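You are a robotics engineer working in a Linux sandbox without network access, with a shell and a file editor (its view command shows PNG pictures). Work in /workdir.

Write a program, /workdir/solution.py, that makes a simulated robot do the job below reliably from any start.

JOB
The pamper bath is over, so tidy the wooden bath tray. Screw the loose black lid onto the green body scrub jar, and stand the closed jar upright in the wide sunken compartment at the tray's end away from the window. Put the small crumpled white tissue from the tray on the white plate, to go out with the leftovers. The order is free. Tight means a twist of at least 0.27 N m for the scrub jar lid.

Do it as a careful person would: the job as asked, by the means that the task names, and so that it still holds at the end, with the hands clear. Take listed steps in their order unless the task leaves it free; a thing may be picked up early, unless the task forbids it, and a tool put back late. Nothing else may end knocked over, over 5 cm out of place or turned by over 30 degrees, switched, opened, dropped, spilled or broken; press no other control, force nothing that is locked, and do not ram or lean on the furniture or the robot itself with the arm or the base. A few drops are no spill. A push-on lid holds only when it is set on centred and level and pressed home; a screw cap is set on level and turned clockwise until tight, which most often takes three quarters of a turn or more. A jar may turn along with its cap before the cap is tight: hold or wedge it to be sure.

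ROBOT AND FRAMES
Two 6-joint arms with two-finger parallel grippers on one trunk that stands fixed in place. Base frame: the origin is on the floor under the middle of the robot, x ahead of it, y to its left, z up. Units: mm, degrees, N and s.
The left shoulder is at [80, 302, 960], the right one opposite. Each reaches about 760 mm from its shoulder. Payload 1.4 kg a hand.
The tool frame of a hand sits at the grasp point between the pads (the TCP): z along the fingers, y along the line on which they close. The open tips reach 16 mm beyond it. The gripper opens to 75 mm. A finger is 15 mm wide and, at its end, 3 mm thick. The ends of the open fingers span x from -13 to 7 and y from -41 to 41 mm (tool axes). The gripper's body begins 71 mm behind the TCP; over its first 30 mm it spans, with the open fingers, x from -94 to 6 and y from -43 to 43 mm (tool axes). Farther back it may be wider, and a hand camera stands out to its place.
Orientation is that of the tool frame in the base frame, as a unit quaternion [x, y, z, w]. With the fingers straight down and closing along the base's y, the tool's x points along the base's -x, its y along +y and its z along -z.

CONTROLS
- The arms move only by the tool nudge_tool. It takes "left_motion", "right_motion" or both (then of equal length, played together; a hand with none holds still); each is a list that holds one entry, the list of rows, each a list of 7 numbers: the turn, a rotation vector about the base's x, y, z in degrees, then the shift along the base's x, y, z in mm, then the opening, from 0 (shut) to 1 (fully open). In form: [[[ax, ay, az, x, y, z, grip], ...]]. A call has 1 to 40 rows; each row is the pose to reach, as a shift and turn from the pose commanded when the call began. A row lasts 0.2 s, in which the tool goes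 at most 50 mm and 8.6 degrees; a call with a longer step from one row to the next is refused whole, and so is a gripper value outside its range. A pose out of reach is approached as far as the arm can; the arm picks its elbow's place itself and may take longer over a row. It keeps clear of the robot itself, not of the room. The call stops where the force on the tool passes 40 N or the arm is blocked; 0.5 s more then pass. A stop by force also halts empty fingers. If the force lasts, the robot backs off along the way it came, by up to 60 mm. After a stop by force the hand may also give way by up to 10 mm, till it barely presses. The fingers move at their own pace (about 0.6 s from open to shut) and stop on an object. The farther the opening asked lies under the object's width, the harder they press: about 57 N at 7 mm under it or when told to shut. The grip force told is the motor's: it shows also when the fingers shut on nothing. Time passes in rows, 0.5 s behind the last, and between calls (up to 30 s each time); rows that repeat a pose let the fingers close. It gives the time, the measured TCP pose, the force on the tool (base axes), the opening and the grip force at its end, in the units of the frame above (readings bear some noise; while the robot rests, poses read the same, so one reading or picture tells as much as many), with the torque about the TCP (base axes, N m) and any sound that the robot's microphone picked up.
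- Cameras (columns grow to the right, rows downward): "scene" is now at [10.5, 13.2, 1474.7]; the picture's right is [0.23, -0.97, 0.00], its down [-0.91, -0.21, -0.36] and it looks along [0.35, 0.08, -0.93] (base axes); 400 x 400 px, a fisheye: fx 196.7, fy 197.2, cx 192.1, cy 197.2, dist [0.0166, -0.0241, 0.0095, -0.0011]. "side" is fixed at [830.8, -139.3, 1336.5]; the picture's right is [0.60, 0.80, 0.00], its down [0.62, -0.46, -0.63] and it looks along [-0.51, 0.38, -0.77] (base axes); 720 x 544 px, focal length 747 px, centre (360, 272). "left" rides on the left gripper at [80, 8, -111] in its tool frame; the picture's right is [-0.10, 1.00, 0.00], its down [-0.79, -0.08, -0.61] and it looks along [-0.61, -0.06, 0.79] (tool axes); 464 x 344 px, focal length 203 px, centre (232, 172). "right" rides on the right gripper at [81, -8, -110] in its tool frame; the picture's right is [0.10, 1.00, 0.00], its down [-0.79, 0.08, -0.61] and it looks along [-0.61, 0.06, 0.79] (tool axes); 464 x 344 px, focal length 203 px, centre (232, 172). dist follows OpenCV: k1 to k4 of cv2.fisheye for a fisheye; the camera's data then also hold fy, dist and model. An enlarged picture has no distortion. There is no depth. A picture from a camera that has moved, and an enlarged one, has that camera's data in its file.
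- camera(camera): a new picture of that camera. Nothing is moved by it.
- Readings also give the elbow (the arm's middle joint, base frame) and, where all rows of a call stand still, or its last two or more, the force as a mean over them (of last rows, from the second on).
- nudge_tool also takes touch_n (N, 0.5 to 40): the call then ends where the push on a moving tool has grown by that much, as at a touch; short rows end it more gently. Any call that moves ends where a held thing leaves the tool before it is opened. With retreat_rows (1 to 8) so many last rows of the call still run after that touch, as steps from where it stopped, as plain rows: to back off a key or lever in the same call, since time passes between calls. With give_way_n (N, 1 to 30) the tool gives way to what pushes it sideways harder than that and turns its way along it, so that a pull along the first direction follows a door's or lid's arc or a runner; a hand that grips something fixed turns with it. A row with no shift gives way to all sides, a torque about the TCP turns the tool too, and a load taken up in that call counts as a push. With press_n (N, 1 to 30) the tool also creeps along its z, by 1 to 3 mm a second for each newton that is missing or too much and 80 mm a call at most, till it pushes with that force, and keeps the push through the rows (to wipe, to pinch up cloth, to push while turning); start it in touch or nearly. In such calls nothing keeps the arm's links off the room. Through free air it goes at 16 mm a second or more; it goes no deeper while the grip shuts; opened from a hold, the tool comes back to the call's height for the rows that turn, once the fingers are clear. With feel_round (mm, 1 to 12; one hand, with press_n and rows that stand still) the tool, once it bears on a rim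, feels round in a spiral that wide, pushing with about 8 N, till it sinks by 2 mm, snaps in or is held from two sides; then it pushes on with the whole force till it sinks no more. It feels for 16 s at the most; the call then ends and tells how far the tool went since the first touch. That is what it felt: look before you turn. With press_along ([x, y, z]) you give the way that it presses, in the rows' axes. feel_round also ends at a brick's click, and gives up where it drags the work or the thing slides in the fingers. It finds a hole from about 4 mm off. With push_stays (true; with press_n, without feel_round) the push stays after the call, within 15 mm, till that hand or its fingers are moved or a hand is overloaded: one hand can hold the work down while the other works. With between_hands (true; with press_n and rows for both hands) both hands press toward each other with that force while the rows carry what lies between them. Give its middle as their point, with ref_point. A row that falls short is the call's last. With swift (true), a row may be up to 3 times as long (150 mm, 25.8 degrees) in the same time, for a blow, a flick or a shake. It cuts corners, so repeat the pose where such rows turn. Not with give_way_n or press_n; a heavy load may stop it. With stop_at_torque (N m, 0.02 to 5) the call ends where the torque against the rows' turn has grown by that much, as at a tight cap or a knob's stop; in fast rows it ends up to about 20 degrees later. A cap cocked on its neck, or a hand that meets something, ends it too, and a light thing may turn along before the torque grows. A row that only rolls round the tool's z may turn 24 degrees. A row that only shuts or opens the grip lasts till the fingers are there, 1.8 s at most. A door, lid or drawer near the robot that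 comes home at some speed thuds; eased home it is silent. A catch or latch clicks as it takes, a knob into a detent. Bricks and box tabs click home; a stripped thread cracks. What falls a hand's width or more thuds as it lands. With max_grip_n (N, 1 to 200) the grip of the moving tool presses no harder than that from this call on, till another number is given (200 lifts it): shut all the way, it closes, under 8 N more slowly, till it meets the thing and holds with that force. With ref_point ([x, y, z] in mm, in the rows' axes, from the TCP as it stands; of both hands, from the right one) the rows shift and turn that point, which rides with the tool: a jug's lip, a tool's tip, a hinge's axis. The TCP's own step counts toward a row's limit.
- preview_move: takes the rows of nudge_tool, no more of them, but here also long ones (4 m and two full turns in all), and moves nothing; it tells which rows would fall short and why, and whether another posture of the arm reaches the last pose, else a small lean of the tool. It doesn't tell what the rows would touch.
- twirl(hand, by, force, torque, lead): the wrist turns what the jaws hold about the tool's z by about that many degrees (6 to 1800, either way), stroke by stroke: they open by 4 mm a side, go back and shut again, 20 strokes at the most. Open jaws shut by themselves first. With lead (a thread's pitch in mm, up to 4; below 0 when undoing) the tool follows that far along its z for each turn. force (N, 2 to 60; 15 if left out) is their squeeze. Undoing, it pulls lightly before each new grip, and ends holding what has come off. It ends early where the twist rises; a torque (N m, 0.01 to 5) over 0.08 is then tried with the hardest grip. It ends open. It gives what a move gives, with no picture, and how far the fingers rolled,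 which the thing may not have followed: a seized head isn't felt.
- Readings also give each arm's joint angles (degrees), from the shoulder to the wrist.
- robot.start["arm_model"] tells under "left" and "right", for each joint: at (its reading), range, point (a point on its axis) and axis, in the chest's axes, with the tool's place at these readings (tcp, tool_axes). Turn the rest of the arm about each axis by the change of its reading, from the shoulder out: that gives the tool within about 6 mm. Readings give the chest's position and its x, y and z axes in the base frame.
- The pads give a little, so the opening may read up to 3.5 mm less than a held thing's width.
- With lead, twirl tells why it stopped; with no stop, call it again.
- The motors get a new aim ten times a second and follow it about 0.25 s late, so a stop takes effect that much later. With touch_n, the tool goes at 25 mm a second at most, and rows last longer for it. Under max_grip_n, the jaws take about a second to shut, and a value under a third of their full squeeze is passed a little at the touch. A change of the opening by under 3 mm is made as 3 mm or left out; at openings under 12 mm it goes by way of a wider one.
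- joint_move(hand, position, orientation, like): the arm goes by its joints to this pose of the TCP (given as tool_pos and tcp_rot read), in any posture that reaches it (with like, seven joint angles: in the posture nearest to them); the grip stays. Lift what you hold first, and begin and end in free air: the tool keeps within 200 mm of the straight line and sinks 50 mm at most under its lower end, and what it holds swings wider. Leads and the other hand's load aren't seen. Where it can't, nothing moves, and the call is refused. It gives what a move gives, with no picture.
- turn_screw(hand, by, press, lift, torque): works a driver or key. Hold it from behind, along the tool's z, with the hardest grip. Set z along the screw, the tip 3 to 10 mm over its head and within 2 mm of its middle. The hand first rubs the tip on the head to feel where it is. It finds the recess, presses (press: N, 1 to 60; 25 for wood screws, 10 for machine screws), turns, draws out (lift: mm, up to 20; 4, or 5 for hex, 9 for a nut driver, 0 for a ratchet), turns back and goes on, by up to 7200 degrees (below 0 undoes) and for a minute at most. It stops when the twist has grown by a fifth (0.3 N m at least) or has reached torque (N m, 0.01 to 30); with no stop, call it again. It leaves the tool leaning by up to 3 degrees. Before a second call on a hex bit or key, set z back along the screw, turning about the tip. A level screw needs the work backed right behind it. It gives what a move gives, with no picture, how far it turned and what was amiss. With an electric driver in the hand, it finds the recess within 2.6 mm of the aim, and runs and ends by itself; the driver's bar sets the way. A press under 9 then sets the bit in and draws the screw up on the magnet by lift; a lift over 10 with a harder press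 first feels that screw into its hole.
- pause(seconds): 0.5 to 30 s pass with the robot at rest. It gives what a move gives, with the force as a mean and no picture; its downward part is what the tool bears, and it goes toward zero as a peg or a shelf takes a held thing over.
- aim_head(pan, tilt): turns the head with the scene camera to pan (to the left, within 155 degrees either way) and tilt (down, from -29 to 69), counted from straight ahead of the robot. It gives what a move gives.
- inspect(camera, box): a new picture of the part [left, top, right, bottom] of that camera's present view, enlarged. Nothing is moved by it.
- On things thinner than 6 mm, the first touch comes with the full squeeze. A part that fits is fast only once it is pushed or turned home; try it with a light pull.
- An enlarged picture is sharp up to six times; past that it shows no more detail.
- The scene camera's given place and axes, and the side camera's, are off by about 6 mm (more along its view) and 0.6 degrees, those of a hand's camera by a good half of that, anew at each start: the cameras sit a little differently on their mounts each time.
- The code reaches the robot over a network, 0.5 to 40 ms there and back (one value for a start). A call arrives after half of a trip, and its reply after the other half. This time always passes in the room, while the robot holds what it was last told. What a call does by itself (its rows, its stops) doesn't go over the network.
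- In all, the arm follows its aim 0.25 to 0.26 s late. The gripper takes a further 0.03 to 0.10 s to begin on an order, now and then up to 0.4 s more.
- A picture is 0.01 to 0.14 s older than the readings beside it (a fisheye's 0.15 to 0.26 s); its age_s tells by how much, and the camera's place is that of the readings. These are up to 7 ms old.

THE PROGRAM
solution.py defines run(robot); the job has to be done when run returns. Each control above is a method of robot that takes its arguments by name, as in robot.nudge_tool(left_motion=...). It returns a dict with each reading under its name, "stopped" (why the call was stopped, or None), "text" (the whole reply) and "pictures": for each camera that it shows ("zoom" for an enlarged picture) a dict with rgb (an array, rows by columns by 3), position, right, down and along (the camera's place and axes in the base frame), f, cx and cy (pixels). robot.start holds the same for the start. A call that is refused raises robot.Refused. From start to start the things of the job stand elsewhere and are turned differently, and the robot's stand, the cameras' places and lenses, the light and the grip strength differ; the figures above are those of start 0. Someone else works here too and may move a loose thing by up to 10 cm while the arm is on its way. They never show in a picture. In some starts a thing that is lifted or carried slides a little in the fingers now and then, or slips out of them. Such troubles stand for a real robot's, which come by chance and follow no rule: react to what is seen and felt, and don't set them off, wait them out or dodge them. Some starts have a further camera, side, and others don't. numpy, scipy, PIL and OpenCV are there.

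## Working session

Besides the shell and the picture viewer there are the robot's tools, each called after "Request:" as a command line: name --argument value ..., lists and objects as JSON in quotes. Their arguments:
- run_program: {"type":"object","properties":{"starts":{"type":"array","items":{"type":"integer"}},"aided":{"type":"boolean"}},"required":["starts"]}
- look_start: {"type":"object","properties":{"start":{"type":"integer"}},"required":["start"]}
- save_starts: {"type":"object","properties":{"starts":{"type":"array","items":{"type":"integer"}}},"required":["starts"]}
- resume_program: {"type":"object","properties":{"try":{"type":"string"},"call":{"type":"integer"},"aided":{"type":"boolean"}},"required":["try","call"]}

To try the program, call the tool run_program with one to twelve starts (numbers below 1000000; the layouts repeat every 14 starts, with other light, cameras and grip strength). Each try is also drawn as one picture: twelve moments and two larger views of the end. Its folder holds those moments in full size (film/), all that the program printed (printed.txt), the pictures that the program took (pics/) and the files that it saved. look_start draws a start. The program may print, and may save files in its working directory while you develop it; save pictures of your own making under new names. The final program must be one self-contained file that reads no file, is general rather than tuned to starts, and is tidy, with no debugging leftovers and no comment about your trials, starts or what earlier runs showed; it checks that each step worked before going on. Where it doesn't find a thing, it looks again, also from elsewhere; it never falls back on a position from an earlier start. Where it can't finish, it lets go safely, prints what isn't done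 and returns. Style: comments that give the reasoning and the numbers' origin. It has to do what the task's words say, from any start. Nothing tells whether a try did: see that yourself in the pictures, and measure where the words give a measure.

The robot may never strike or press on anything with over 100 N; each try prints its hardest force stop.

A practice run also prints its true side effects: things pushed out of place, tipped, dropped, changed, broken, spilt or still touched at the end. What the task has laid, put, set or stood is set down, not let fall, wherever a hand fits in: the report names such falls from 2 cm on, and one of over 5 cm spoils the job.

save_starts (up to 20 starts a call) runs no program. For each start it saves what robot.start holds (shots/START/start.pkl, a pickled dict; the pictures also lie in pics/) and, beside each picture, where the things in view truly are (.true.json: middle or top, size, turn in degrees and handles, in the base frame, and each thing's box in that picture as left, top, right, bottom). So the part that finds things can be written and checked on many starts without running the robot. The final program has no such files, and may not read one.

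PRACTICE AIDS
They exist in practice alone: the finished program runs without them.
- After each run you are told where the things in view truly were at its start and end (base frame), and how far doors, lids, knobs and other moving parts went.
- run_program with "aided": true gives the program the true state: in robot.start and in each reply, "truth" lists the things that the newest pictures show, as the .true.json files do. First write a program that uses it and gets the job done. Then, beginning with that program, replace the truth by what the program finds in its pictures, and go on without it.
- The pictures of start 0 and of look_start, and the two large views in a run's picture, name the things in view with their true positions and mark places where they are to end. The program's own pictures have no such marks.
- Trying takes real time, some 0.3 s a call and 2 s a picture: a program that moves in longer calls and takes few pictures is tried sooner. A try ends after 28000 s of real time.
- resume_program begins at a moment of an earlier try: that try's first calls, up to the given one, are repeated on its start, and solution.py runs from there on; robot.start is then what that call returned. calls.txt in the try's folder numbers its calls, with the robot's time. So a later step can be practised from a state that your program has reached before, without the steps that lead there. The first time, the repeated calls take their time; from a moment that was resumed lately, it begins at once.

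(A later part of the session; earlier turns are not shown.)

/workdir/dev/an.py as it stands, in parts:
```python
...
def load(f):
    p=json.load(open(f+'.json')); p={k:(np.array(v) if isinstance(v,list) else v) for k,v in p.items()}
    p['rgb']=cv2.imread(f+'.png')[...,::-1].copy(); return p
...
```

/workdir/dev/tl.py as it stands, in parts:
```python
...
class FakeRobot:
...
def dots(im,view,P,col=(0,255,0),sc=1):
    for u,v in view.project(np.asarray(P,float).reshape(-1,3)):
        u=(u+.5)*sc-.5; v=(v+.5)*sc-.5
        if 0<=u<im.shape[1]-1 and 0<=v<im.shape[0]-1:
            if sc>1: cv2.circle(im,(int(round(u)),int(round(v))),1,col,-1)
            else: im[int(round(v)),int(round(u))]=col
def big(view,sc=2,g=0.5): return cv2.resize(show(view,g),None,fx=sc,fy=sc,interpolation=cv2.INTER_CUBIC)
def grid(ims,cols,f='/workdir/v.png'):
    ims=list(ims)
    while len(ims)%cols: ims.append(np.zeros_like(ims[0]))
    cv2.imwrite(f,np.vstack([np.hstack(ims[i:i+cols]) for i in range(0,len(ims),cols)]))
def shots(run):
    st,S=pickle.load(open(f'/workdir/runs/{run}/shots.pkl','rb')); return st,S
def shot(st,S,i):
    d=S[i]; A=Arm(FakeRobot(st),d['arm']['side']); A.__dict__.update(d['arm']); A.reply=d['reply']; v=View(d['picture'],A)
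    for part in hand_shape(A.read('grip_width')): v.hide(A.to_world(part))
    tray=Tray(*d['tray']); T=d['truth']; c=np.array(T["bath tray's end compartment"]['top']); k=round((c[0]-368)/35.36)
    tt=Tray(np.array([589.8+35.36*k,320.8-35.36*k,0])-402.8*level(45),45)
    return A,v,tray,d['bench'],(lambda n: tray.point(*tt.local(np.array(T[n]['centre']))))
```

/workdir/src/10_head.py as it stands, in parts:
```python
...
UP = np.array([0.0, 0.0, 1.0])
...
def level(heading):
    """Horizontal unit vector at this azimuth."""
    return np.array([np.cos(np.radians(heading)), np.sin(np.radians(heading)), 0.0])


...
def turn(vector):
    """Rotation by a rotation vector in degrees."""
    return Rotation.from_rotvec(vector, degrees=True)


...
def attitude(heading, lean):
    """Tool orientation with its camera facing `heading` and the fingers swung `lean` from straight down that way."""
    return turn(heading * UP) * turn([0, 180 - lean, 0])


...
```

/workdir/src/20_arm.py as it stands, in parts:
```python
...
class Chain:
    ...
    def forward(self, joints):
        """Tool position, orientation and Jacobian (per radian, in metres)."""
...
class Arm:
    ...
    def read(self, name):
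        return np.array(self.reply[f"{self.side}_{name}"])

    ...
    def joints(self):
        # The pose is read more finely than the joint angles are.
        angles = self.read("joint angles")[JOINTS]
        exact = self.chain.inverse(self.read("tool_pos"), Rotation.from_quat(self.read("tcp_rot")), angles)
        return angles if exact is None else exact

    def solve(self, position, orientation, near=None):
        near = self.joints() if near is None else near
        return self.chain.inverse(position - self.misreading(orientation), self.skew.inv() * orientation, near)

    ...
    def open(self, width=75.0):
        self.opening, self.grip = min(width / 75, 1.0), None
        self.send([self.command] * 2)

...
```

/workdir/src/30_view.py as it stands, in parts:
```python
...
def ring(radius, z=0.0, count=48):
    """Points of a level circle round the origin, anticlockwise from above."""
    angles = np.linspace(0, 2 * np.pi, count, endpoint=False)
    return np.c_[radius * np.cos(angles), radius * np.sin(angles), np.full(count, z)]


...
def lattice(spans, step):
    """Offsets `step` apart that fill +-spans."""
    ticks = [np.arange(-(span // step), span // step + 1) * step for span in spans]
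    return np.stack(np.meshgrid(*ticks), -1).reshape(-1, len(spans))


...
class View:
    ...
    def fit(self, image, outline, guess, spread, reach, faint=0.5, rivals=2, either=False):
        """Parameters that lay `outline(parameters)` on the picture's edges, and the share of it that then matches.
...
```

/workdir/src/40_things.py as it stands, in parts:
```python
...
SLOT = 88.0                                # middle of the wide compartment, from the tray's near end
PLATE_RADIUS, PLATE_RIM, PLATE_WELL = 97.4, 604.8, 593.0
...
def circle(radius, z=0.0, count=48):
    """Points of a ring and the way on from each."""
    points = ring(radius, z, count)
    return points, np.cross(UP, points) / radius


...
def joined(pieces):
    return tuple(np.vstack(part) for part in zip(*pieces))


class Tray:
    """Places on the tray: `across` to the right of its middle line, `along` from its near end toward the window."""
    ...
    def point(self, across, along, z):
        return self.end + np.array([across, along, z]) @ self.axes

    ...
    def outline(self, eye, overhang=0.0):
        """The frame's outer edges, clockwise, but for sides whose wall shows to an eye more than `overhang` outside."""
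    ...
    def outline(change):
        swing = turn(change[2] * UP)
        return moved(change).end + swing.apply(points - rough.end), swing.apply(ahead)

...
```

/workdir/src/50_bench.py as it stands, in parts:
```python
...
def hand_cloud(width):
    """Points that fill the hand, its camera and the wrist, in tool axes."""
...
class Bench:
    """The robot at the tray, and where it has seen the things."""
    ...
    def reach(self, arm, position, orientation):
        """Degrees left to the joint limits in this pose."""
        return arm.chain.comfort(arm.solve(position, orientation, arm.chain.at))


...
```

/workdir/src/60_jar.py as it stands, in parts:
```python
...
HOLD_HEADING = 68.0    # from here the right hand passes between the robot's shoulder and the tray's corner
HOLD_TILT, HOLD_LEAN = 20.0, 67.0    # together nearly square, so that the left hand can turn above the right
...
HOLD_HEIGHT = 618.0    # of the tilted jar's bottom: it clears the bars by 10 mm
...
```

```bash
cd /workdir/dev; cat > z4.py <<'EOF'
from tl import *
run=sys.argv[1]; a,b=int(sys.argv[2]),int(sys.argv[3])
T=pickle.load(open(f'/workdir/runs/{run}/trace.pkl','rb'))
for t in T:
    if a<=t['n']<=b:
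        g=lambda n: (np.array(t['truth'][n]['centre']).astype(int).tolist(),t['truth'][n]['tilt']) if n in t['truth'] else None
        print(t['n'],t['time_s'],'>'.join(w for w in t['who'] if w not in('send','follow'))[-26:].ljust(26),'R',np.array(t['right_tool_pos']).round(),np.array(t['right_ft_force']).round(),'L',np.array(t['left_ft_force']).round(),'jar',g('body scrub jar'),'lime',g('lime slice'),'or',g('orange slice'), [l for l in t['text'].split('\n') if 'leant' in l or 'reach' in l])
EOF
python3 z4.py 042_start18 88 110; python3 z4.py 042_start20 72 94
```

```text
88 160.3 ose_jar>hold_jar>settle>go R [360. -40. 643.] [-0. -0.  2.] L [ 2. -1. -5.] jar ([413, 83, 652], 20) lime ([698, 381, 721], 55) or ([708, 390, 722], 55) []
90 163.1 ose_jar>hold_jar>settle>go R [385.  25. 634.] [-0. -0.  3.] L [ 2. -2. -5.] jar ([413, 83, 652], 20) lime ([698, 381, 721], 55) or ([708, 390, 722], 55) []
92 165.8 ose_jar>hold_jar>settle>go R [402.  62. 639.] [ 0. -1.  2.] L [ 1. -1. -3.] jar ([413, 83, 652], 19) lime ([698, 381, 721], 55) or ([708, 390, 722], 55) []
93 167.3 ose_jar>hold_jar>settle>go R [400.  64. 636.] [ 1. -1.  2.] L [ 1. -2. -4.] jar ([413, 83, 652], 19) lime ([698, 381, 721], 55) or ([708, 390, 722], 55) []
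94 168.8 ose_jar>hold_jar>settle>go R [402.  62. 637.] [-1.  1. -4.] L [ 1. -1. -4.] jar ([413, 83, 651], 19) lime ([698, 381, 721], 55) or ([708, 390, 722], 55) []
95 171.4 work>close_jar>hold_jar>go R [409.  82. 635.] [-0. -1.  3.] L [ 2. -1. -4.] jar ([413, 84, 651], 19) lime ([698, 381, 721], 55) or ([708, 390, 722], 55) []
96 173.0 k>close_jar>hold_jar>grasp R [409.  82. 635.] [ 1. -0.  1.] L [ 1. -1. -4.] jar ([412, 84, 651], 19) lime ([698, 381, 721], 55) or ([708, 390, 722], 55) []
97 174.8 work>close_jar>screw>go    R [410.  83. 634.] [-0. -1.  2.] L [ 4. -4. -7.] jar ([412, 84, 651], 19) lime ([698, 381, 721], 55) or ([708, 390, 722], 55) []
98 176.5 work>close_jar>screw>go    R [410.  83. 634.] [-0. -1.  2.] L [ 1. -1. -6.] jar ([412, 84, 651], 19) lime ([697, 380, 722], 53) or ([708, 390, 723], 53) []
99 178.2 work>close_jar>screw>go    R [410.  83. 634.] [-0. -1.  3.] L [ 4. -3. -7.] jar ([412, 84, 651], 19) lime ([697, 380, 722], 53) or ([708, 390, 723], 53) []
100 180.0 work>close_jar>screw>go    R [409.  83. 634.] [-0. -0.  2.] L [ 4. -2. -6.] jar ([412, 84, 651], 19) lime ([697, 380, 722], 53) or ([708, 390, 723], 53) []
101 181.7 work>close_jar>screw>go    R [409.  83. 634.] [-0. -1.  1.] L [ 3. -2. -7.] jar ([412, 84, 651], 19) lime ([697, 380, 722], 53) or ([708, 390, 723], 53) []
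102 183.4 work>close_jar>screw>go    R [409.  83. 634.] [-0. -1.  2.] L [ 3. -2. -7.] jar ([411, 84, 651], 19) lime ([697, 380, 722], 53) or ([708, 390, 723], 53) []
103 185.2 work>close_jar>screw>go    R [409.  83. 634.] [ 0. -0.  2.] L [ 1. -1. -4.] jar ([411, 85, 651], 19) lime ([697, 380, 722], 53) or ([708, 390, 723], 53) []
104 186.9 work>close_jar>screw>go    R [409.  83. 635.] [-0. -1.  1.] L [-2.  0. -1.] jar ([411, 85, 651], 19) lime ([692, 374, 725], 12) or ([695, 378, 716], 12) []
105 188.6 work>close_jar>screw>go    R [409.  83. 635.] [0. 0. 2.] L [-1. -1. -3.] jar ([411, 85, 652], 18) lime ([693, 374, 729], 3) or ([695, 376, 719], 3) []
106 190.3 work>close_jar>screw>go    R [409.  83. 635.] [-1. -2.  2.] L [-1. -1. -2.] jar ([411, 85, 652], 18) lime ([693, 374, 729], 3) or ([695, 376, 719], 3) []
107 191.9 work>close_jar>screw>go    R [409.  83. 635.] [-1. -1.  1.] L [-2.  0. -3.] jar ([411, 85, 652], 18) lime ([693, 374, 729], 3) or ([695, 376, 719], 3) []
108 193.4 work>close_jar>screw>go    R [409.  83. 635.] [-2. -2.  2.] L [-2. -1. -3.] jar ([411, 85, 652], 18) lime ([693, 374, 729], 3) or ([695, 376, 719], 3) []
109 194.9 work>close_jar>screw>go    R [409.  83. 635.] [-2. -0.  1.] L [ 0. -2. -3.] jar ([411, 85, 652], 19) lime ([693, 374, 729], 3) or ([695, 376, 719], 3) []
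110 196.5 work>close_jar>screw>go    R [410.  83. 635.] [-1. -2.  1.] L [-3. -0. -2.] jar ([412, 84, 652], 19) lime ([693, 374, 729], 3) or ([695, 376, 719], 3) []
73 133.1 ose_jar>hold_jar>settle>go R [436.  18. 648.] [-1. -1.  2.] L [ 4. -3. -6.] jar ([452, 42, 652], 20) lime ([733, 346, 721], 55) or ([743, 355, 722], 55) []
74 134.7 ose_jar>hold_jar>settle>go R [436.  18. 647.] [-0. -2.  2.] L [ 3. -2. -5.] jar ([452, 42, 652], 20) lime ([733, 346, 721], 55) or ([743, 355, 722], 55) []
75 137.2 work>close_jar>hold_jar>go R [445.  40. 644.] [-1. -2.  2.] L [ 3. -3. -5.] jar ([452, 42, 652], 20) lime ([733, 346, 721], 55) or ([743, 355, 722], 55) []
76 138.4 k>close_jar>hold_jar>grasp R [445.  41. 644.] [-1. -1.  2.] L [ 4. -3. -5.] jar ([452, 42, 652], 20) lime ([733, 346, 721], 55) or ([743, 355, 722], 55) []
77 140.1 work>close_jar>screw>go    R [445.  41. 643.] [-2. -1.  4.] L [ 5. -4. -6.] jar ([453, 42, 652], 20) lime ([733, 346, 721], 55) or ([743, 355, 722], 55) []
78 141.9 work>close_jar>screw>go    R [445.  41. 643.] [-1. -0.  2.] L [ 3. -3. -5.] jar ([453, 42, 652], 20) lime ([733, 346, 721], 55) or ([743, 355, 722], 55) []
79 143.6 work>close_jar>screw>go    R [445.  41. 643.] [-1. -1.  4.] L [ 4. -4. -7.] jar ([452, 43, 652], 20) lime ([733, 346, 721], 55) or ([743, 355, 722], 55) []
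80 145.4 work>close_jar>screw>go    R [445.  41. 643.] [-1. -0.  3.] L [ 4. -2. -6.] jar ([452, 43, 652], 19) lime ([733, 346, 721], 55) or ([743, 355, 722], 55) []
81 147.1 work>close_jar>screw>go    R [444.  42. 643.] [-0. -1.  3.] L [ 3. -2. -6.] jar ([452, 43, 652], 19) lime ([733, 346, 721], 55) or ([743, 355, 722], 55) []
82 148.9 work>close_jar>screw>go    R [444.  42. 644.] [-2. -1.  2.] L [ 3. -2. -6.] jar ([451, 44, 652], 19) lime ([733, 346, 721], 55) or ([743, 355, 722], 55) []
83 150.6 work>close_jar>screw>go    R [444.  42. 644.] [-1. -1.  3.] L [ 2. -1. -6.] jar ([451, 44, 653], 18) lime ([733, 346, 721], 55) or ([743, 355, 722], 55) []
84 152.3 work>close_jar>screw>go    R [444.  42. 645.] [-2. -1.  3.] L [ 2. -1. -2.] jar ([451, 45, 653], 18) lime ([733, 346, 721], 55) or ([743, 355, 722], 55) []
85 154.1 work>close_jar>screw>go    R [443.  43. 645.] [-1. -1.  3.] L [-2.  0. -1.] jar ([450, 45, 653], 18) lime ([733, 346, 721], 55) or ([743, 355, 722], 55) []
86 155.8 work>close_jar>screw>go    R [443.  42. 644.] [-1. -2.  2.] L [-3. -1. -1.] jar ([450, 45, 653], 18) lime ([733, 346, 721], 55) or ([743, 355, 722], 55) []
87 157.6 work>close_jar>screw>go    R [444.  42. 644.] [-1. -1.  2.] L [-2.  0. -2.] jar ([451, 45, 653], 18) lime ([730, 342, 723], 46) or ([738, 354, 722], 44) []
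88 159.1 work>close_jar>screw>go    R [444.  42. 644.] [-2. -1.  3.] L [-2. -1. -2.] jar ([451, 45, 653], 18) lime ([729, 340, 726], 25) or ([738, 354, 722], 25) []
89 160.7 work>close_jar>screw>go    R [444.  42. 644.] [-2. -0.  4.] L [-2. -1. -3.] jar ([451, 45, 653], 18) lime ([730, 341, 723], 23) or ([738, 355, 718], 23) []
90 162.2 work>close_jar>screw>go    R [446.  42. 644.] [-1. -0.  2.] L [-3. -1. -1.] jar ([452, 45, 653], 18) lime ([731, 339, 725], 29) or ([740, 354, 723], 29) []
91 163.7 work>close_jar>screw>go    R [446.  42. 644.] [-2. -0.  3.] L [-4. -1. -0.] jar ([452, 45, 652], 18) lime ([731, 340, 725], 31) or ([743, 358, 726], 31) []
92 165.1 close_jar>let_go_of_jar>go R [446.  42. 644.] [-1. -0.  2.] L [-0. -1. -2.] jar ([452, 45, 652], 18) lime ([731, 340, 725], 31) or ([743, 358, 726], 31) []
93 166.0 ose_jar>let_go_of_jar>open R [445.  42. 643.] [-1.  0.  2.] L [-1. -1. -1.] jar ([452, 45, 652], 18) lime ([731, 340, 725], 31) or ([743, 358, 726], 31) []
94 167.3 put_aside>let_go_of_jar>go R [445.  42. 643.] [-0.  0.  2.] L [-1.  0. -1.] jar ([452, 45, 652], 18) lime ([731, 340, 725], 31) or ([743, 358, 726], 31) []
```

```bash
cd /workdir/dev; cat > z3.py <<'EOF'
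from tl import *
for d in sorted(sum((glob.glob(f'/workdir/runs/{r}_start*') for r in sys.argv[1:]),[])):
    try: T=pickle.load(open(f'{d}/trace.pkl','rb'))
    except Exception: continue
    last=None; out=[]
    for t in T:
        L=t['truth'].get('lime slice'); 
        if not L: continue
        cur=np.r_[L['centre'],L['tilt']]
        if last is not None and np.abs(cur-last).max()>0.5: out.append(f"{t['n']}:{[w for w in t['who'] if w not in('send','follow','go','settle')][-1]}:{np.abs(cur-last)[:3].max():.0f}/{cur[3]-last[3]:.0f}")
        last=cur
    print(d.split('/')[-1],*out)
EOF
python3 z3.py 039 040 041 042
```

```text
039_start1
039_start10
039_start11
039_start2
039_start3 113:jaws:2/-6
039_start34
039_start4
039_start5
039_start6 115:jaws:1/-2
039_start7
039_start8
039_start9
040_start100921
040_start1012
040_start2113
040_start3214
040_start4315
040_start5416
040_start6517
040_start70618
040_start80719
040_start90820
041_start10
041_start4315
042_start10
042_start12
042_start13
042_start14
042_start15 104:park:1/-1
042_start16
042_start17
042_start18 98:screw:1/-2 104:screw:6/-41 105:screw:4/-9
042_start19 20:lift_jar:1/-2 82:screw:0/1
042_start20 87:screw:4/-9 88:screw:3/-21 89:screw:3/-2 90:screw:2/6 91:screw:1/2
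042_start21
042_start23
```

```bash
cd /workdir/dev; grep -v "corr\|find_plate\|find_label\|find_lid " ../runs/042_start12/printed.txt | cut -c1-170 | sed -n '14,42p'; echo; grep -v "corr\|find_plate\|find_label\|find_lid " ../runs/042_start18/printed.txt | cut -c1-170 | sed -n '8,26p'; grep -h "find_jar" ../runs/042_start*/printed.txt | awk '{print}' | cut -c14-80 | paste - - - | head -30
```

```text
     fit_label dev [ 0.3 -0.6  0.7] [0.8 1.1] 0.88
  [7] c33 see_jar L [-10.6  88.2 715.8] h-45 w75.1 | jar [  5.9  87.  611. ] t0 lid [ 49.7 198.7 595. ] t0
  [8] c34 see_jar L [-10.3  86.8 716.7] h-45 w75.1 | jar [  5.9  87.  611. ] t0 lid [ 49.7 198.7 595. ] t0
     find_jar [ 11.2  88.4 572.7] [-20.3  -1.9] 0.68
     find_mouth [  1.4  87.4 648. ] 0.41
     fit_raised_lid [ -5.7  88.6 650.2] [-21.2   3.4] 0.58
  [9] c37 take_lid_on_jar L [-40.9  86.8 665.1] h-45 w75.1 | jar [  5.9  87.  611. ] t0 lid [ 49.7 198.7 595. ] t0
     fit_raised_lid [-10.8  87.8 647.6] [-22.2  -3.4] 0.35
Trouble: the left hand missed the lid.
     find_tissue [-80.  488.5 604. ] 0.79
  [10] c51 overlook L [  9.5 189.8 770.6] h-45 w75.1 | jar [ 49.7  98.3 611. ] t0 lid [ 49.7 198.7 595. ] t0
  [11] c53 see_jar L [ 43.  102.4 715.7] h-45 w75.1 | jar [ 49.7  98.3 611. ] t0 lid [ 49.7 198.7 595. ] t0
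  [12] c54 see_jar L [ 42.2  96.6 716. ] h-45 w75.1 | jar [ 49.7  98.3 611. ] t0 lid [ 49.7 198.7 595. ] t0
     find_jar [ 48.7  95.9 572.8] [-1.2  0.9] 0.68
     find_mouth [ 47.6  96.6 654. ] 0.68
  [13] c57 take_jar L [ 48.1  98.  675.9] h-45 w75.1 | jar [ 49.7  98.3 611. ] t0 lid [ 49.7 198.7 595. ] t0
     find_mouth [ 48.   98.4 651.8] 0.75
  [14] c63 lift_jar>see_held_jar L [ 44.3  97.7 692.4] h-45 w67.3 | jar [ 46.9  98.3 647. ] t1 lid [ 49.7 198.7 595. ] t0
     fit_label dev [ 0.  -0.  -0.3] [0.3 0.7] 0.86
  [15] c65 stand_jar>swing_jar L [ -2.4  87.7 695.2] h-45 w67.3 | jar [  0.2  88.4 650. ] t1 lid [ 49.7 198.7 595. ] t0
  [16] c66 swing_jar>see_held_jar L [ -3.8  85.6 695.4] h-45 w67.3 | jar [  0.2  88.4 650. ] t1 lid [ 49.7 198.7 595. ] t0
     fit_label dev [-0.4 -0.5 -0.8] [0.5 0.8] 0.82
  [17] c76 see_jar L [-11.8  87.2 715.6] h-45 w75.1 | jar [  1.6  88.4 611. ] t0 lid [ 49.7 198.7 595. ] t0
  [18] c77 see_jar L [-10.8  86.3 717. ] h-45 w75.1 | jar [  1.6  88.4 611. ] t0 lid [ 49.7 198.7 595. ] t0
     find_jar [  0.6  86.3 571.6] [-1.4  0.8] 0.48
     find_mouth [ -1.   87.2 653.4] 0.70
  [19] c80 take_lid L [ 24.1 202.4 673.9] h-45 w75.1 | jar [  1.6  88.4 611. ] t0 lid [ 49.7 198.7 595. ] t0
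  [20] c81 take_lid>see_lid L [ 23.6 207.7 675.1] h-46 w75.1 | jar [  1.6  88.4 611. ] t0 lid [ 49.7 198.7 595. ] t0
     fit_lying_lid [ 46.9 199.2 603.4] [-0.   0.6] 0.88

  [3] c14 take_jar L [-59.9 174.1 693.8] h-45 w75.0 | jar [-58.5 176.8 629. ] t0 lid [ 49.7 198.7 595. ] t0
     find_mouth [-57.9 173.4 669.5] 0.72
   STOP 21 work>take_jar>lift_jar>go>follow>send stopped in row 8 (left hand): the held thing left the tool; the commanded pose is now the 
Trouble: the left arm was stopped: stopped in row 8 (left hand): the held thing left the tool; the commanded pose is now the measured one.
     find_tissue [-78.8 476.9 604. ] 0.81
  [4] c28 overlook L [  8.9 192.4 769.1] h-45 w75.0 | jar [-56.4 177.5 629. ] t0 lid [ 49.7 198.7 595. ] t0
  [5] c30 see_jar L [-64.5 176.9 717. ] h-45 w75.0 | jar [-56.4 177.5 629. ] t0 lid [ 49.7 198.7 595. ] t0
  [6] c31 see_jar L [-63.9 174.5 717.9] h-45 w75.0 | jar [-56.4 177.5 629. ] t0 lid [ 49.7 198.7 595. ] t0
     find_jar [-53.8 172.5 583.4] [-0.6  1.7] 0.84
     find_mouth [-55.9 173.9 668.4] 0.60
  [7] c34 take_jar L [-54.5 174.2 694.6] h-44 w75.0 | jar [-56.4 177.5 629. ] t0 lid [ 49.7 198.7 595. ] t0
     find_mouth [-55.2 171.5 669.5] 0.71
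  [8] c42 lift_jar>see_held_jar L [-56.2 170.7 694.1] h-44 w66.1 | jar [-57.1 175.4 648. ] t0 lid [ 49.7 198.7 595. ] t0
     fit_label dev [ 1.4 -0.1 -2.6] [-0.2  0.6] 0.80
  [9] c44 stand_jar>swing_jar L [ -0.6  88.5 695.2] h-44 w66.1 | jar [ -1.2  95.5 648. ] t0 lid [ 49.7 198.7 595. ] t0
  [10] c45 swing_jar>see_held_jar L [ -1.5  89.2 691.1] h-44 w66.1 | jar [ -1.2  95.5 648. ] t0 lid [ 49.7 198.7 595. ] t0
     fit_label dev [ 1.2  0.2 -1.7] [-0.2  0.4] 0.80
  [11] c54 see_jar L [-15.2  88.3 715.6] h-45 w75.0 | jar [ -4.   92.7 611. ] t0 lid [ 49.7 198.7 595. ] t0
  [12] c55 see_jar L [-13.8  87.1 715.9] h-45 w75.0 | jar [ -4.   92.7 611. ] t0 lid [ 49.7 198.7 595. ] t0
 [-47.  174.8 589.3] [-0.8  1.3] 0.80	 [  0.2  85.1 565.2] [0.3 1. ] 0.62	 [ -3.   88.8 569.3] [-1.4  1.4] 0.59
 [-43.1 179.1 593.4] [-0.5  1.8] 0.80	 [ 11.2  88.4 572.7] [-20.3  -1.9] 0.68	 [ 48.7  95.9 572.8] [-1.2  0.9] 0.68
 [  0.6  86.3 571.6] [-1.4  0.8] 0.48	 [  0.6  80.1 570.5] [-1.   1.5] 0.54	 [-60.2 179.3 587.4] [-0.2  1.5] 0.88
 [  3.6  84.8 565.2] [-0.7  1.1] 0.54	 [ -2.9  85.2 570.1] [-0.9  2.3] 0.59	 [-62.4 192.4 590.4] [-0.4  1.6] 0.89
 [  1.5  85.5 576.6] [-2.3  1. ] 0.64	 [-11.2  81.9 563.3] [-18.7  -0.7] 0.70	 [-44.7 175.9 588.6] [-1.7  1.1] 0.80
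 [  0.4  85.  572.5] [-2.5  1.7] 0.66	 [ 20.5  14.  565.3] [-0.5 -0.5] 0.14	 [-29.8 264.2 610.8] [-15.9  17.4] 0.04
 [ 11.3 230.  577.2] [0. 0.] 0.00	 [ 22.1  11.6 562.5] [-0.3 -0.3] 0.14	 [-50.2 249.9 593.2] [0. 0.] 0.00
 [  6.5 225.2 586.5] [0. 0.] 0.00	 [ 18.6  12.7 566.2] [0.2 0.2] 0.12	 [-42.6 287.  590.8] [0. 0.] 0.00
 [  0.5 230.5 592. ] [0. 0.] 0.00	 [ 19.6  12.2 563.3] [0.9 1. ] 0.14	 [-50.4 287.  603.8] [0. 0.] 0.00
 [  3.2 221.9 601. ] [0. 0.] 0.00	 [ 17.7  12.9 566.7] [0.7 0.8] 0.14	 [-25.4 254.8 609.9] [-17.   17.1] 0.02
 [ 55.1 157.1 570.5] [ 0.1 24.1] 0.02	 [-62.7 175.9 587.9] [-0.3  1.1] 0.89	 [  1.7  85.9 570. ] [-0.9  1.7] 0.61
 [ -5.   88.5 567.1] [-1.1  1. ] 0.68	 [-43.7 192.1 589.2] [-0.1  2.3] 0.79	 [  3.6  86.4 569.8] [-0.8  2.1] 0.66
 [  3.6  84.2 560.4] [0.1 0.9] 0.54	 [-56.8 173.4 584.6] [-0.4  1.6] 0.79	 [-53.8 172.5 583.4] [-0.6  1.7] 0.84
 [  2.   88.  558.6] [-0.9  1.7] 0.61	 [-47.6  82.8 548.6] [-18.1 -19. ] 0.50	 [  0.5  81.3 573.7] [-1.3  5.4] 0.70
 [-69.  194.4 584.6] [-0.5  2.2] 0.70	 [  5.6  86.6 564.3] [-1.8  2. ] 0.45	 [  1.4  89.2 570. ] [-3.   2.1] 0.64
 [-49.6 202.  588.1] [0.1 1.6] 0.79	 [  5.2  85.2 557.3] [0.4 1.3] 0.46	 [ -4.8  95.7 571.2] [-0.6  1.5] 0.75
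 [-55.6 190.  591.2] [-0.3  1.7] 0.89	 [ -2.   87.2 572.6] [-1.4  1.5] 0.62	 [ -3.6  89.3 571.9] [-1.8  1.8] 0.68
 [-49.6 179.6 590.8] [-1.6  1.5] 0.82	 [  8.8  87.8 570.6] [-21.4  -1.4] 0.71	 [ 11.1  90.3 571.3] [-2.6  1.5] 0.66
 [ 12.6  85.9 567.8] [-2.3  1.8] 0.70		
```

```bash
cd /workdir/dev; cat > z5.py <<'EOF'
from tl import *
st,S=shots('042_start23'); B=Bench(FakeRobot(st)); R=B.right
def beside(k,d,rise,side=0):
    tray=Tray(np.array([589.8+35.36*k,320.8-35.36*k,0])-402.8*level(45),45)
    axis=turn(HOLD_TILT*level(HOLD_HEADING+90)).apply(UP); bottom=tray.point(0,SLOT,HOLD_HEIGHT)
    p=bottom+20*axis-d*level(HOLD_HEADING)+rise*UP+side*level(HOLD_HEADING-90)
    for lean in np.arange(HOLD_LEAN,30,-1):
        if B.reach(R,p,attitude(HOLD_HEADING,lean))>3: break
    return p,attitude(HOLD_HEADING,lean),lean
def path(a,b):
    j=R.solve(*a[:2],R.chain.at); out=[]; sw=(b[1]*a[1].inv()).as_rotvec(degrees=True)
    for s in np.linspace(0,1,11):
        j=R.solve(a[0]+s*(b[0]-a[0]),turn(s*sw)*a[1],j); out.append(j)
    return np.array(out)
for k in (0,1,2):
    for park in ([330,-300,850],[400,-260,830]):
      for d,rise,side in ((150,54,0),(125,45,0),(125,45,45),(130,30,60)):
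        b=beside(k,d,rise,side); P=path((np.array(park,float),attitude(20,0)),b)
        print(k,park,(d,rise,side),b[0].round(),b[2],'elbow',P[:,2].round(),'q4',P[:,3].min().round())
    b=beside(k,115,10); print('   115:',R.solve(*b[:2],R.chain.at),b[2])
EOF
python3 z5.py
```

```text
0 [330, -300, 850] (150, 54, 0) [314. -35. 691.] 62.0 elbow [117. 124. 130. 136. 142. 147. 151. 153. 153. 151. 147.] q4 -85.0
0 [330, -300, 850] (125, 45, 0) [323. -11. 682.] 63.0 elbow [117. 124. 130. 136. 141. 146. 149. 150. 149. 147. 141.] q4 -83.0
0 [330, -300, 850] (125, 45, 45) [365. -28. 682.] 67.0 elbow [117. 123. 129. 134. 139. 143. 146. 147. 145. 142. 136.] q4 -83.0
0 [330, -300, 850] (130, 30, 60) [377. -38. 667.] 67.0 elbow [117. 123. 129. 134. 138. 142. 144. 145. 143. 139. 133.] q4 -81.0
0 [400, -260, 830] (150, 54, 0) [314. -35. 691.] 62.0 elbow [ 99. 108. 116. 124. 131. 138. 143. 147. 149. 149. 147.] q4 -85.0
0 [400, -260, 830] (125, 45, 0) [323. -11. 682.] 63.0 elbow [ 99. 108. 116. 123. 130. 136. 141. 144. 145. 145. 141.] q4 -83.0
0 [400, -260, 830] (125, 45, 45) [365. -28. 682.] 67.0 elbow [ 99. 107. 115. 122. 128. 133. 138. 141. 141. 140. 136.] q4 -83.0
0 [400, -260, 830] (130, 30, 60) [377. -38. 667.] 67.0 elbow [ 99. 107. 114. 121. 127. 132. 136. 139. 139. 137. 133.] q4 -81.0
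   115: [ 39.5  70.1 134.5 -83.4  65.1 -14.3] 62.0
1 [330, -300, 850] (150, 54, 0) [349. -70. 691.] 66.0 elbow [117. 124. 130. 135. 141. 145. 149. 151. 151. 149. 144.] q4 -85.0
1 [330, -300, 850] (125, 45, 0) [358. -47. 682.] 67.0 elbow [117. 123. 129. 135. 140. 144. 147. 149. 148. 145. 139.] q4 -85.0
1 [330, -300, 850] (125, 45, 45) [400. -64. 682.] 67.0 elbow [117. 122. 127. 132. 136. 139. 142. 142. 141. 138. 133.] q4 -74.0
1 [330, -300, 850] (130, 30, 60) [412. -74. 667.] 67.0 elbow [117. 122. 127. 131. 135. 138. 140. 140. 139. 135. 129.] q4 -72.0
1 [400, -260, 830] (150, 54, 0) [349. -70. 691.] 66.0 elbow [ 99. 107. 115. 123. 130. 136. 141. 145. 147. 147. 144.] q4 -85.0
1 [400, -260, 830] (125, 45, 0) [358. -47. 682.] 67.0 elbow [ 99. 107. 115. 122. 129. 135. 139. 143. 144. 143. 139.] q4 -85.0
1 [400, -260, 830] (125, 45, 45) [400. -64. 682.] 67.0 elbow [ 99. 106. 113. 119. 125. 130. 134. 136. 137. 136. 133.] q4 -74.0
1 [400, -260, 830] (130, 30, 60) [412. -74. 667.] 67.0 elbow [ 99. 106. 113. 119. 124. 129. 132. 134. 135. 133. 129.] q4 -72.0
   115: [ 29.   71.6 132.5 -83.2  55.2 -18.9] 65.0
2 [330, -300, 850] (150, 54, 0) [ 384. -105.  691.] 67.0 elbow [117. 123. 128. 133. 138. 142. 145. 146. 146. 144. 140.] q4 -74.0
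2 [330, -300, 850] (125, 45, 0) [394. -82. 682.] 67.0 elbow [117. 123. 128. 133. 137. 140. 143. 144. 143. 140. 135.] q4 -75.0
2 [330, -300, 850] (125, 45, 45) [435. -99. 682.] 67.0 elbow [117. 122. 126. 130. 133. 135. 137. 137. 136. 132. 127.] q4 -63.0
2 [330, -300, 850] (130, 30, 60) [ 447. -109.  667.] 67.0 elbow [117. 121. 125. 129. 132. 134. 135. 135. 133. 129. 123.] q4 -60.0
2 [400, -260, 830] (150, 54, 0) [ 384. -105.  691.] 67.0 elbow [ 99. 107. 114. 121. 127. 133. 137. 141. 142. 142. 140.] q4 -74.0
2 [400, -260, 830] (125, 45, 0) [394. -82. 682.] 67.0 elbow [ 99. 106. 113. 120. 126. 131. 135. 138. 139. 138. 135.] q4 -75.0
2 [400, -260, 830] (125, 45, 45) [435. -99. 682.] 67.0 elbow [ 99. 105. 111. 117. 122. 126. 129. 131. 132. 130. 127.] q4 -63.0
2 [400, -260, 830] (130, 30, 60) [ 447. -109.  667.] 67.0 elbow [ 99. 105. 111. 116. 121. 125. 128. 129. 129. 127. 123.] q4 -60.0
   115: [ 19.4  71.7 128.7 -77.7  46.3 -23.9] 67.0
```

```bash
cd /workdir/dev; cat >> z5.py <<'EOF'
print()
for k in (0,1,2):
    j0=R.solve(np.array([330.,-300,850]),attitude(20,0),R.chain.at); b=beside(k,130,45,20); j1=R.solve(*b[:2],R.chain.at)
    print(k,j0,j1)
    for s in np.linspace(0,1,7):
        p,r,_=R.chain.forward(j0+s*(j1-j0)); P=p+r.apply(hand_cloud(75)); print('   ',p.round(),'max x',P[:,0].max().round(),'min z',P[:,2].min().round(),'min y',P[:,1].min().round())
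EOF
python3 z5.py | tail -25; ls ../runs/042_start16/film ../start0/pics
```

```text
0 [  2.7  15.8 117.4  46.9  90.  -17.3] [ 33.7  63.8 140.2 -84.5  59.3 -16.1]
    [ 330. -300.  850.] max x 439.0 min z 834.0 min y -363.0
    [ 374. -254.  791.] max x 473.0 min z 773.0 min y -339.0
    [ 401. -203.  743.] max x 489.0 min z 723.0 min y -312.0
    [ 411. -151.  708.] max x 488.0 min z 688.0 min y -282.0
    [ 403. -101.  686.] max x 469.0 min z 667.0 min y -251.0
    [378. -57. 678.] max x 436.0 min z 645.0 min y -239.0
    [340. -23. 682.] max x 391.0 min z 625.0 min y -235.0
1 [  2.7  15.8 117.4  46.9  90.  -17.3] [ 23.5  64.1 137.2 -80.6  49.8 -21. ]
    [ 330. -300.  850.] max x 439.0 min z 834.0 min y -363.0
    [ 375. -260.  792.] max x 475.0 min z 773.0 min y -346.0
    [ 407. -215.  746.] max x 495.0 min z 725.0 min y -326.0
    [ 423. -171.  712.] max x 500.0 min z 690.0 min y -303.0
    [ 422. -128.  690.] max x 489.0 min z 669.0 min y -283.0
    [406. -90. 680.] max x 464.0 min z 642.0 min y -278.0
    [375. -59. 682.] max x 425.0 min z 620.0 min y -274.0
2 [  2.7  15.8 117.4  46.9  90.  -17.3] [ 14.9  62.4 132.4 -69.6  42.6 -27.5]
    [ 330. -300.  850.] max x 439.0 min z 834.0 min y -363.0
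    [ 375. -265.  797.] max x 475.0 min z 777.0 min y -353.0
    [ 409. -228.  753.] max x 500.0 min z 731.0 min y -340.0
    [ 430. -190.  720.] max x 510.0 min z 697.0 min y -324.0
    [ 438. -154.  698.] max x 507.0 min z 676.0 min y -314.0
    [ 431. -122.  685.] max x 491.0 min z 646.0 min y -312.0
    [410. -94. 682.] max x 460.0 min z 620.0 min y -310.0
../runs/042_start16/film:
00_0s.png
01_20s.png
02_40s.png
03_59s.png
04_77s.png
05_100s.png
06_119s.png
07_140s.png
08_167s.png
09_198s.png
10_240s.png
11_269s.png

../start0/pics:
000_left.json
000_left.png
000_right.json
000_right.png
000_scene.json
000_scene.png
000_side.json
000_side.png
```

View /workdir/start0/pics/000_scene.png

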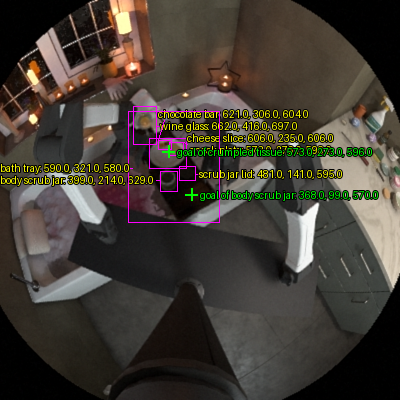

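```bash
cd /workdir/dev; python3 - <<'EOF'
import json,cv2,numpy as np
c=json.load(open('/workdir/start0/pics/000_scene.json'))
K=np.array([[c['f'],0,c['cx']],[0,c['fy'],c['cy']],[0,0,1]]); A=np.array([c['right'],c['down'],c['along']])
for px in ((297,128),(312,160),(330,200),(365,272)):
    u=cv2.fisheye.undistortPoints(np.array([[px]],float),K,np.array(c['dist']))[0,0]; r=np.r_[u,1]@A
    print(px,[(np.array(c['position'])+r*(z-c['position'][2])/r[2]).round() for z in (800,900)])
EOF
```

```text
(297, 128) [array([ 751., -358.,  800.]), array([ 642., -303.,  900.])]
(312, 160) [array([ 573., -428.,  800.]), array([ 490., -363.,  900.])]
(330, 200) [array([ 391., -518.,  800.]), array([ 334., -440.,  900.])]
(365, 272) [array([  93., -761.,  800.]), array([  81., -646.,  900.])]
```

```bash
cd /workdir/dev; cat > z6.py <<'EOF'
from tl import *
st,S=shots('042_start20'); ims=[]
for i in (25,31,24,32):
    A,v,tray,b,tru=shot(st,S,i); im=big(v,1.5,0.45)
    dots(im,v,tray.outline(v.eye)[0],sc=1.5); dots(im,v,b['plate']+ring(PLATE_RADIUS),sc=1.5); ims.append(im); print(i,A.skew.as_rotvec(degrees=True),A.offset,A.joints())
grid(ims,2)
EOF
python3 z6.py
```

```text
25 [-4.1 -6.1  1.9] [-15.7  25.6  13.5] [ 10.4  76.9  30.4  67.7  87.2 -36.4]
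31 [-3.2 -4.7  0.1] [-10.9  30.9   7.5] [ 11.2  82.7  21.2  74.3  85.6 -33.6]
24 [-4.8 -3.3  2. ] [-7.4 24.6  6.6] [ 24.8  69.2  42.3  60.5  88.8 -22.4]
32 [-3.2 -4.7  0.1] [-10.9  30.9   7.5] [ 27.4  86.3  14.8  79.4  86.3 -17.7]
```

View /workdir/v.png

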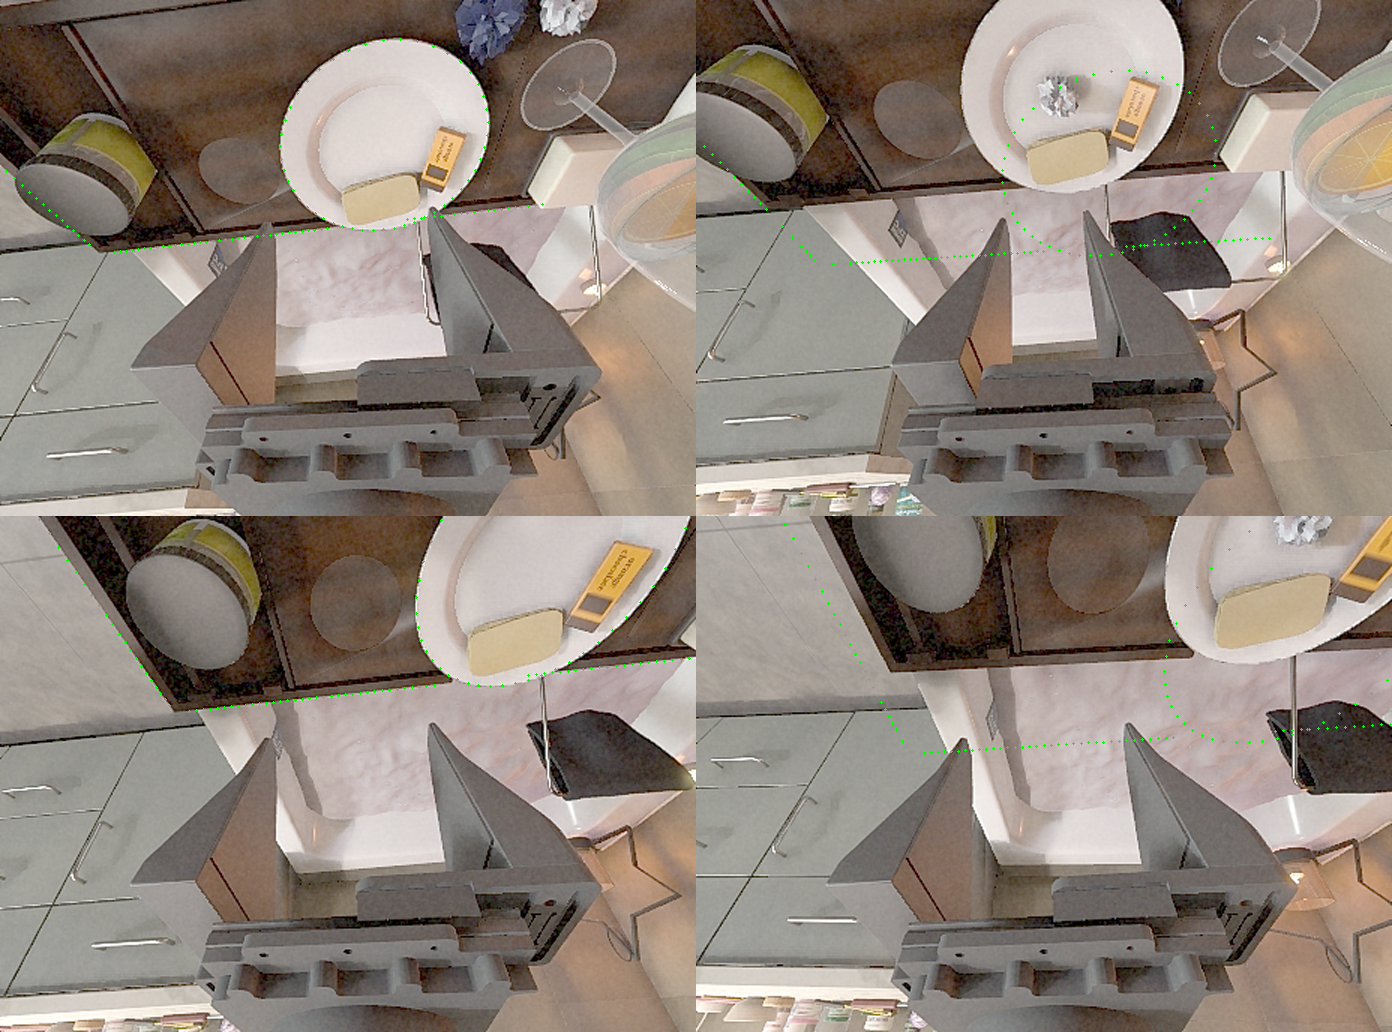

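```bash
cd /workdir/dev; cat > z7.py <<'EOF'
from tl import *
import json
st,S=shots('042_start20')
for i in (24,25,28,30,31,32):
    A,v,tray,b,tru=shot(st,S,i); p=S[i]['picture']
    R=Rotation.from_quat(A.read('tcp_rot')); print(i,'pic pos in read tool',R.inv().apply(np.array(p['position'])-A.read('tool_pos')),'along',R.inv().apply(p['along']).round(3)*100,p.get('age_s'),b['plate'],tray.end,tray.heading)
T=pickle.load(open('/workdir/runs/042_start20/trace.pkl','rb'))
for t in T:
    if t['n'] in (125,147,153): print(t['n'],t['time_s'],t['left_tool_pos'],t['left_tcp_rot'],[l for l in t['text'].split('\n') if ':' not in l[:22]])
EOF
python3 z7.py; sed -n '144,156p' ../runs/042_start20/calls.txt | cut -c1-200
```

```text
24 pic pos in read tool [  82.4    9.4 -110.1] along [-60.8  -6.1  79.1] 0.022 [650.7 213.4 604.8] [381.9 -27.8   0. ] 45.13385800158809
25 pic pos in read tool [  82.5    8.8 -110.1] along [-60.9  -6.1  79.1] 0.046 [650.7 213.4 604.8] [381.9 -27.8   0. ] 45.13385800158809
28 pic pos in read tool [  81.    10.1 -110.6] along [-60.9  -6.2  79.1] 0.021 [650.7 213.4 604.8] [381.9 -27.8   0. ] 45.13385800158809
30 pic pos in read tool [  81.3    9.9 -110.7] along [-60.9  -6.2  79.1] 0.025 [650.7 213.4 604.8] [381.9 -27.8   0. ] 45.13385800158809
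31 pic pos in read tool [  82.3    9.1 -109.4] along [-60.7  -6.2  79.3] 0.039 [650.7 213.4 604.8] [381.9 -27.8   0. ] 45.13385800158809
32 pic pos in read tool [  82.5    9.2 -109.4] along [-60.7  -6.2  79.3] 0.027 [653.8 213.2 604.8] [381.9 -27.8   0. ] 45.13316225855536
125 230.4 [569.4, 225.0, 760.6] [0.397, 0.916, -0.014, 0.048] ["left joints allow a turn about the tool's z of: [80.0, -10.0]"]
147 273.9 [557.6, 213.3, 750.5] [0.381, 0.924, -0.035, 0.023] ["left joints allow a turn about the tool's z of: [80.0, 0.0]"]
153 290.4 [497.5, 76.4, 748.5] [0.383, 0.923, -0.032, -0.007] ["left joints allow a turn about the tool's z of: [100.0, 0.0]"]
144 265.5 s nudge_tool
145 268.6 s nudge_tool
146 271.0 s nudge_tool
147 273.9 s nudge_tool
148 273.9 s camera
149 278.4 s nudge_tool
150 283.0 s nudge_tool
151 284.1 s aim_head
152 284.1 s inspect
153 290.4 s nudge_tool
154 290.4 s camera
```

```bash
cd /workdir/dev; cat > z8.py <<'EOF'
from tl import *
st,S=shots('042_start20'); ims=[]
for i in (30,31,32):
    A,view,tray,b,tru=shot(st,S,i); tcp=A.position
    rails,(rim,rr)=tray.outline(view.eye),circle(PLATE_RADIUS,count=64)
    def outline(change):
        points, ahead = joined([rails, (b['plate'] + rim + [*change[6:], 0], rr)]); back = turn(-change[:3])
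        return tcp + back.apply(points - tcp - change[3:6]), back.apply(ahead)
    fits=[view.fit(view.blue**2,outline,np.r_[t,np.zeros(6)],np.repeat((10,30,1.5),[3,3,2]),16,faint=5,rivals=14) for t in lattice((12,12),4)]
    c,m=max(fits,key=lambda p:p[1]); print(i,c,m,'joints',A.joints())
    im=big(view,1.5,.45); dots(im,view,outline(c)[0],sc=1.5); dots(im,view,outline(c*0)[0],(0,0,255),sc=1.5); ims.append(im)
grid(ims,2)
EOF
python3 z8.py; grep -n "corr" ../runs/042_start20/printed.txt | cut -c1-80
```

```text
30 [-1.1  0.8 -0.8 -1.7 -6.  -2.3 -0.2  0.3] 0.8055555555555556 joints [10.9 80.3 59.5  4.8 93.8  1. ]
31 [ -6.4 -17.2   6.4 -25.1   7.6  29.3  -0.8   0.9] 0.6412213740458015 joints [ 11.2  82.7  21.2  74.3  85.6 -33.6]
32 [ -5.   -4.1   2.   38.  -31.   35.1  -1.4   1.3] 0.9565217391304348 joints [ 27.4  86.3  14.8  79.4  86.3 -17.7]
6:     corr [-4.3 -2.7  1.9] [2.7 6.3 5.6] m0.94
8:     corr [ 0.2 -0.4 -0.3] [-1.1 -1.7  1. ] m0.90
17:     corr [-0.4  0.7  0.4] [-4.2 -2.3 -0.5] m1.00
21:     corr [-0.2 -0.2  0.1] [ 0.  -1.1  0.2] m0.97
26:     corr [ 0.9 -0.3 -0.7] [1.2 3.1 1.2] m0.86
36:     corr [-0.9  0.7 -0.1] [-2.1 -2.7  0.3] m0.91
43:     corr [-0.1 -1.8  1.2] [ 6.   0.8 -1.6] m0.96
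48:     corr [-5.3 -1.   0.9] [ 8.  -3.6  3.3] m0.00
51:     corr [-5.3  2.8 -0.4] [ -3.7 -15.1  -3.3] m0.00
61:     corr [-0.8 -1.4 -0.1] [10.8 -0.9 14.5] m0.96
63:     corr [0.9 2.9 0. ] [-14.4   0.  -12.2] m0.99
75:     corr [-0.1 -0.8 -0.3] [5.3 5.8 3.1] m0.95
77:     corr [ 0.7 -2.9 -0. ] [2.  3.5 6.9] m0.88
79:     corr [ 1.5  1.5 -1.2] [-1.2  4.9 -8.6] m0.86
84:     corr [-0.5 -0.1 -0.5] [1.1 1.6 0.7] m0.75
```

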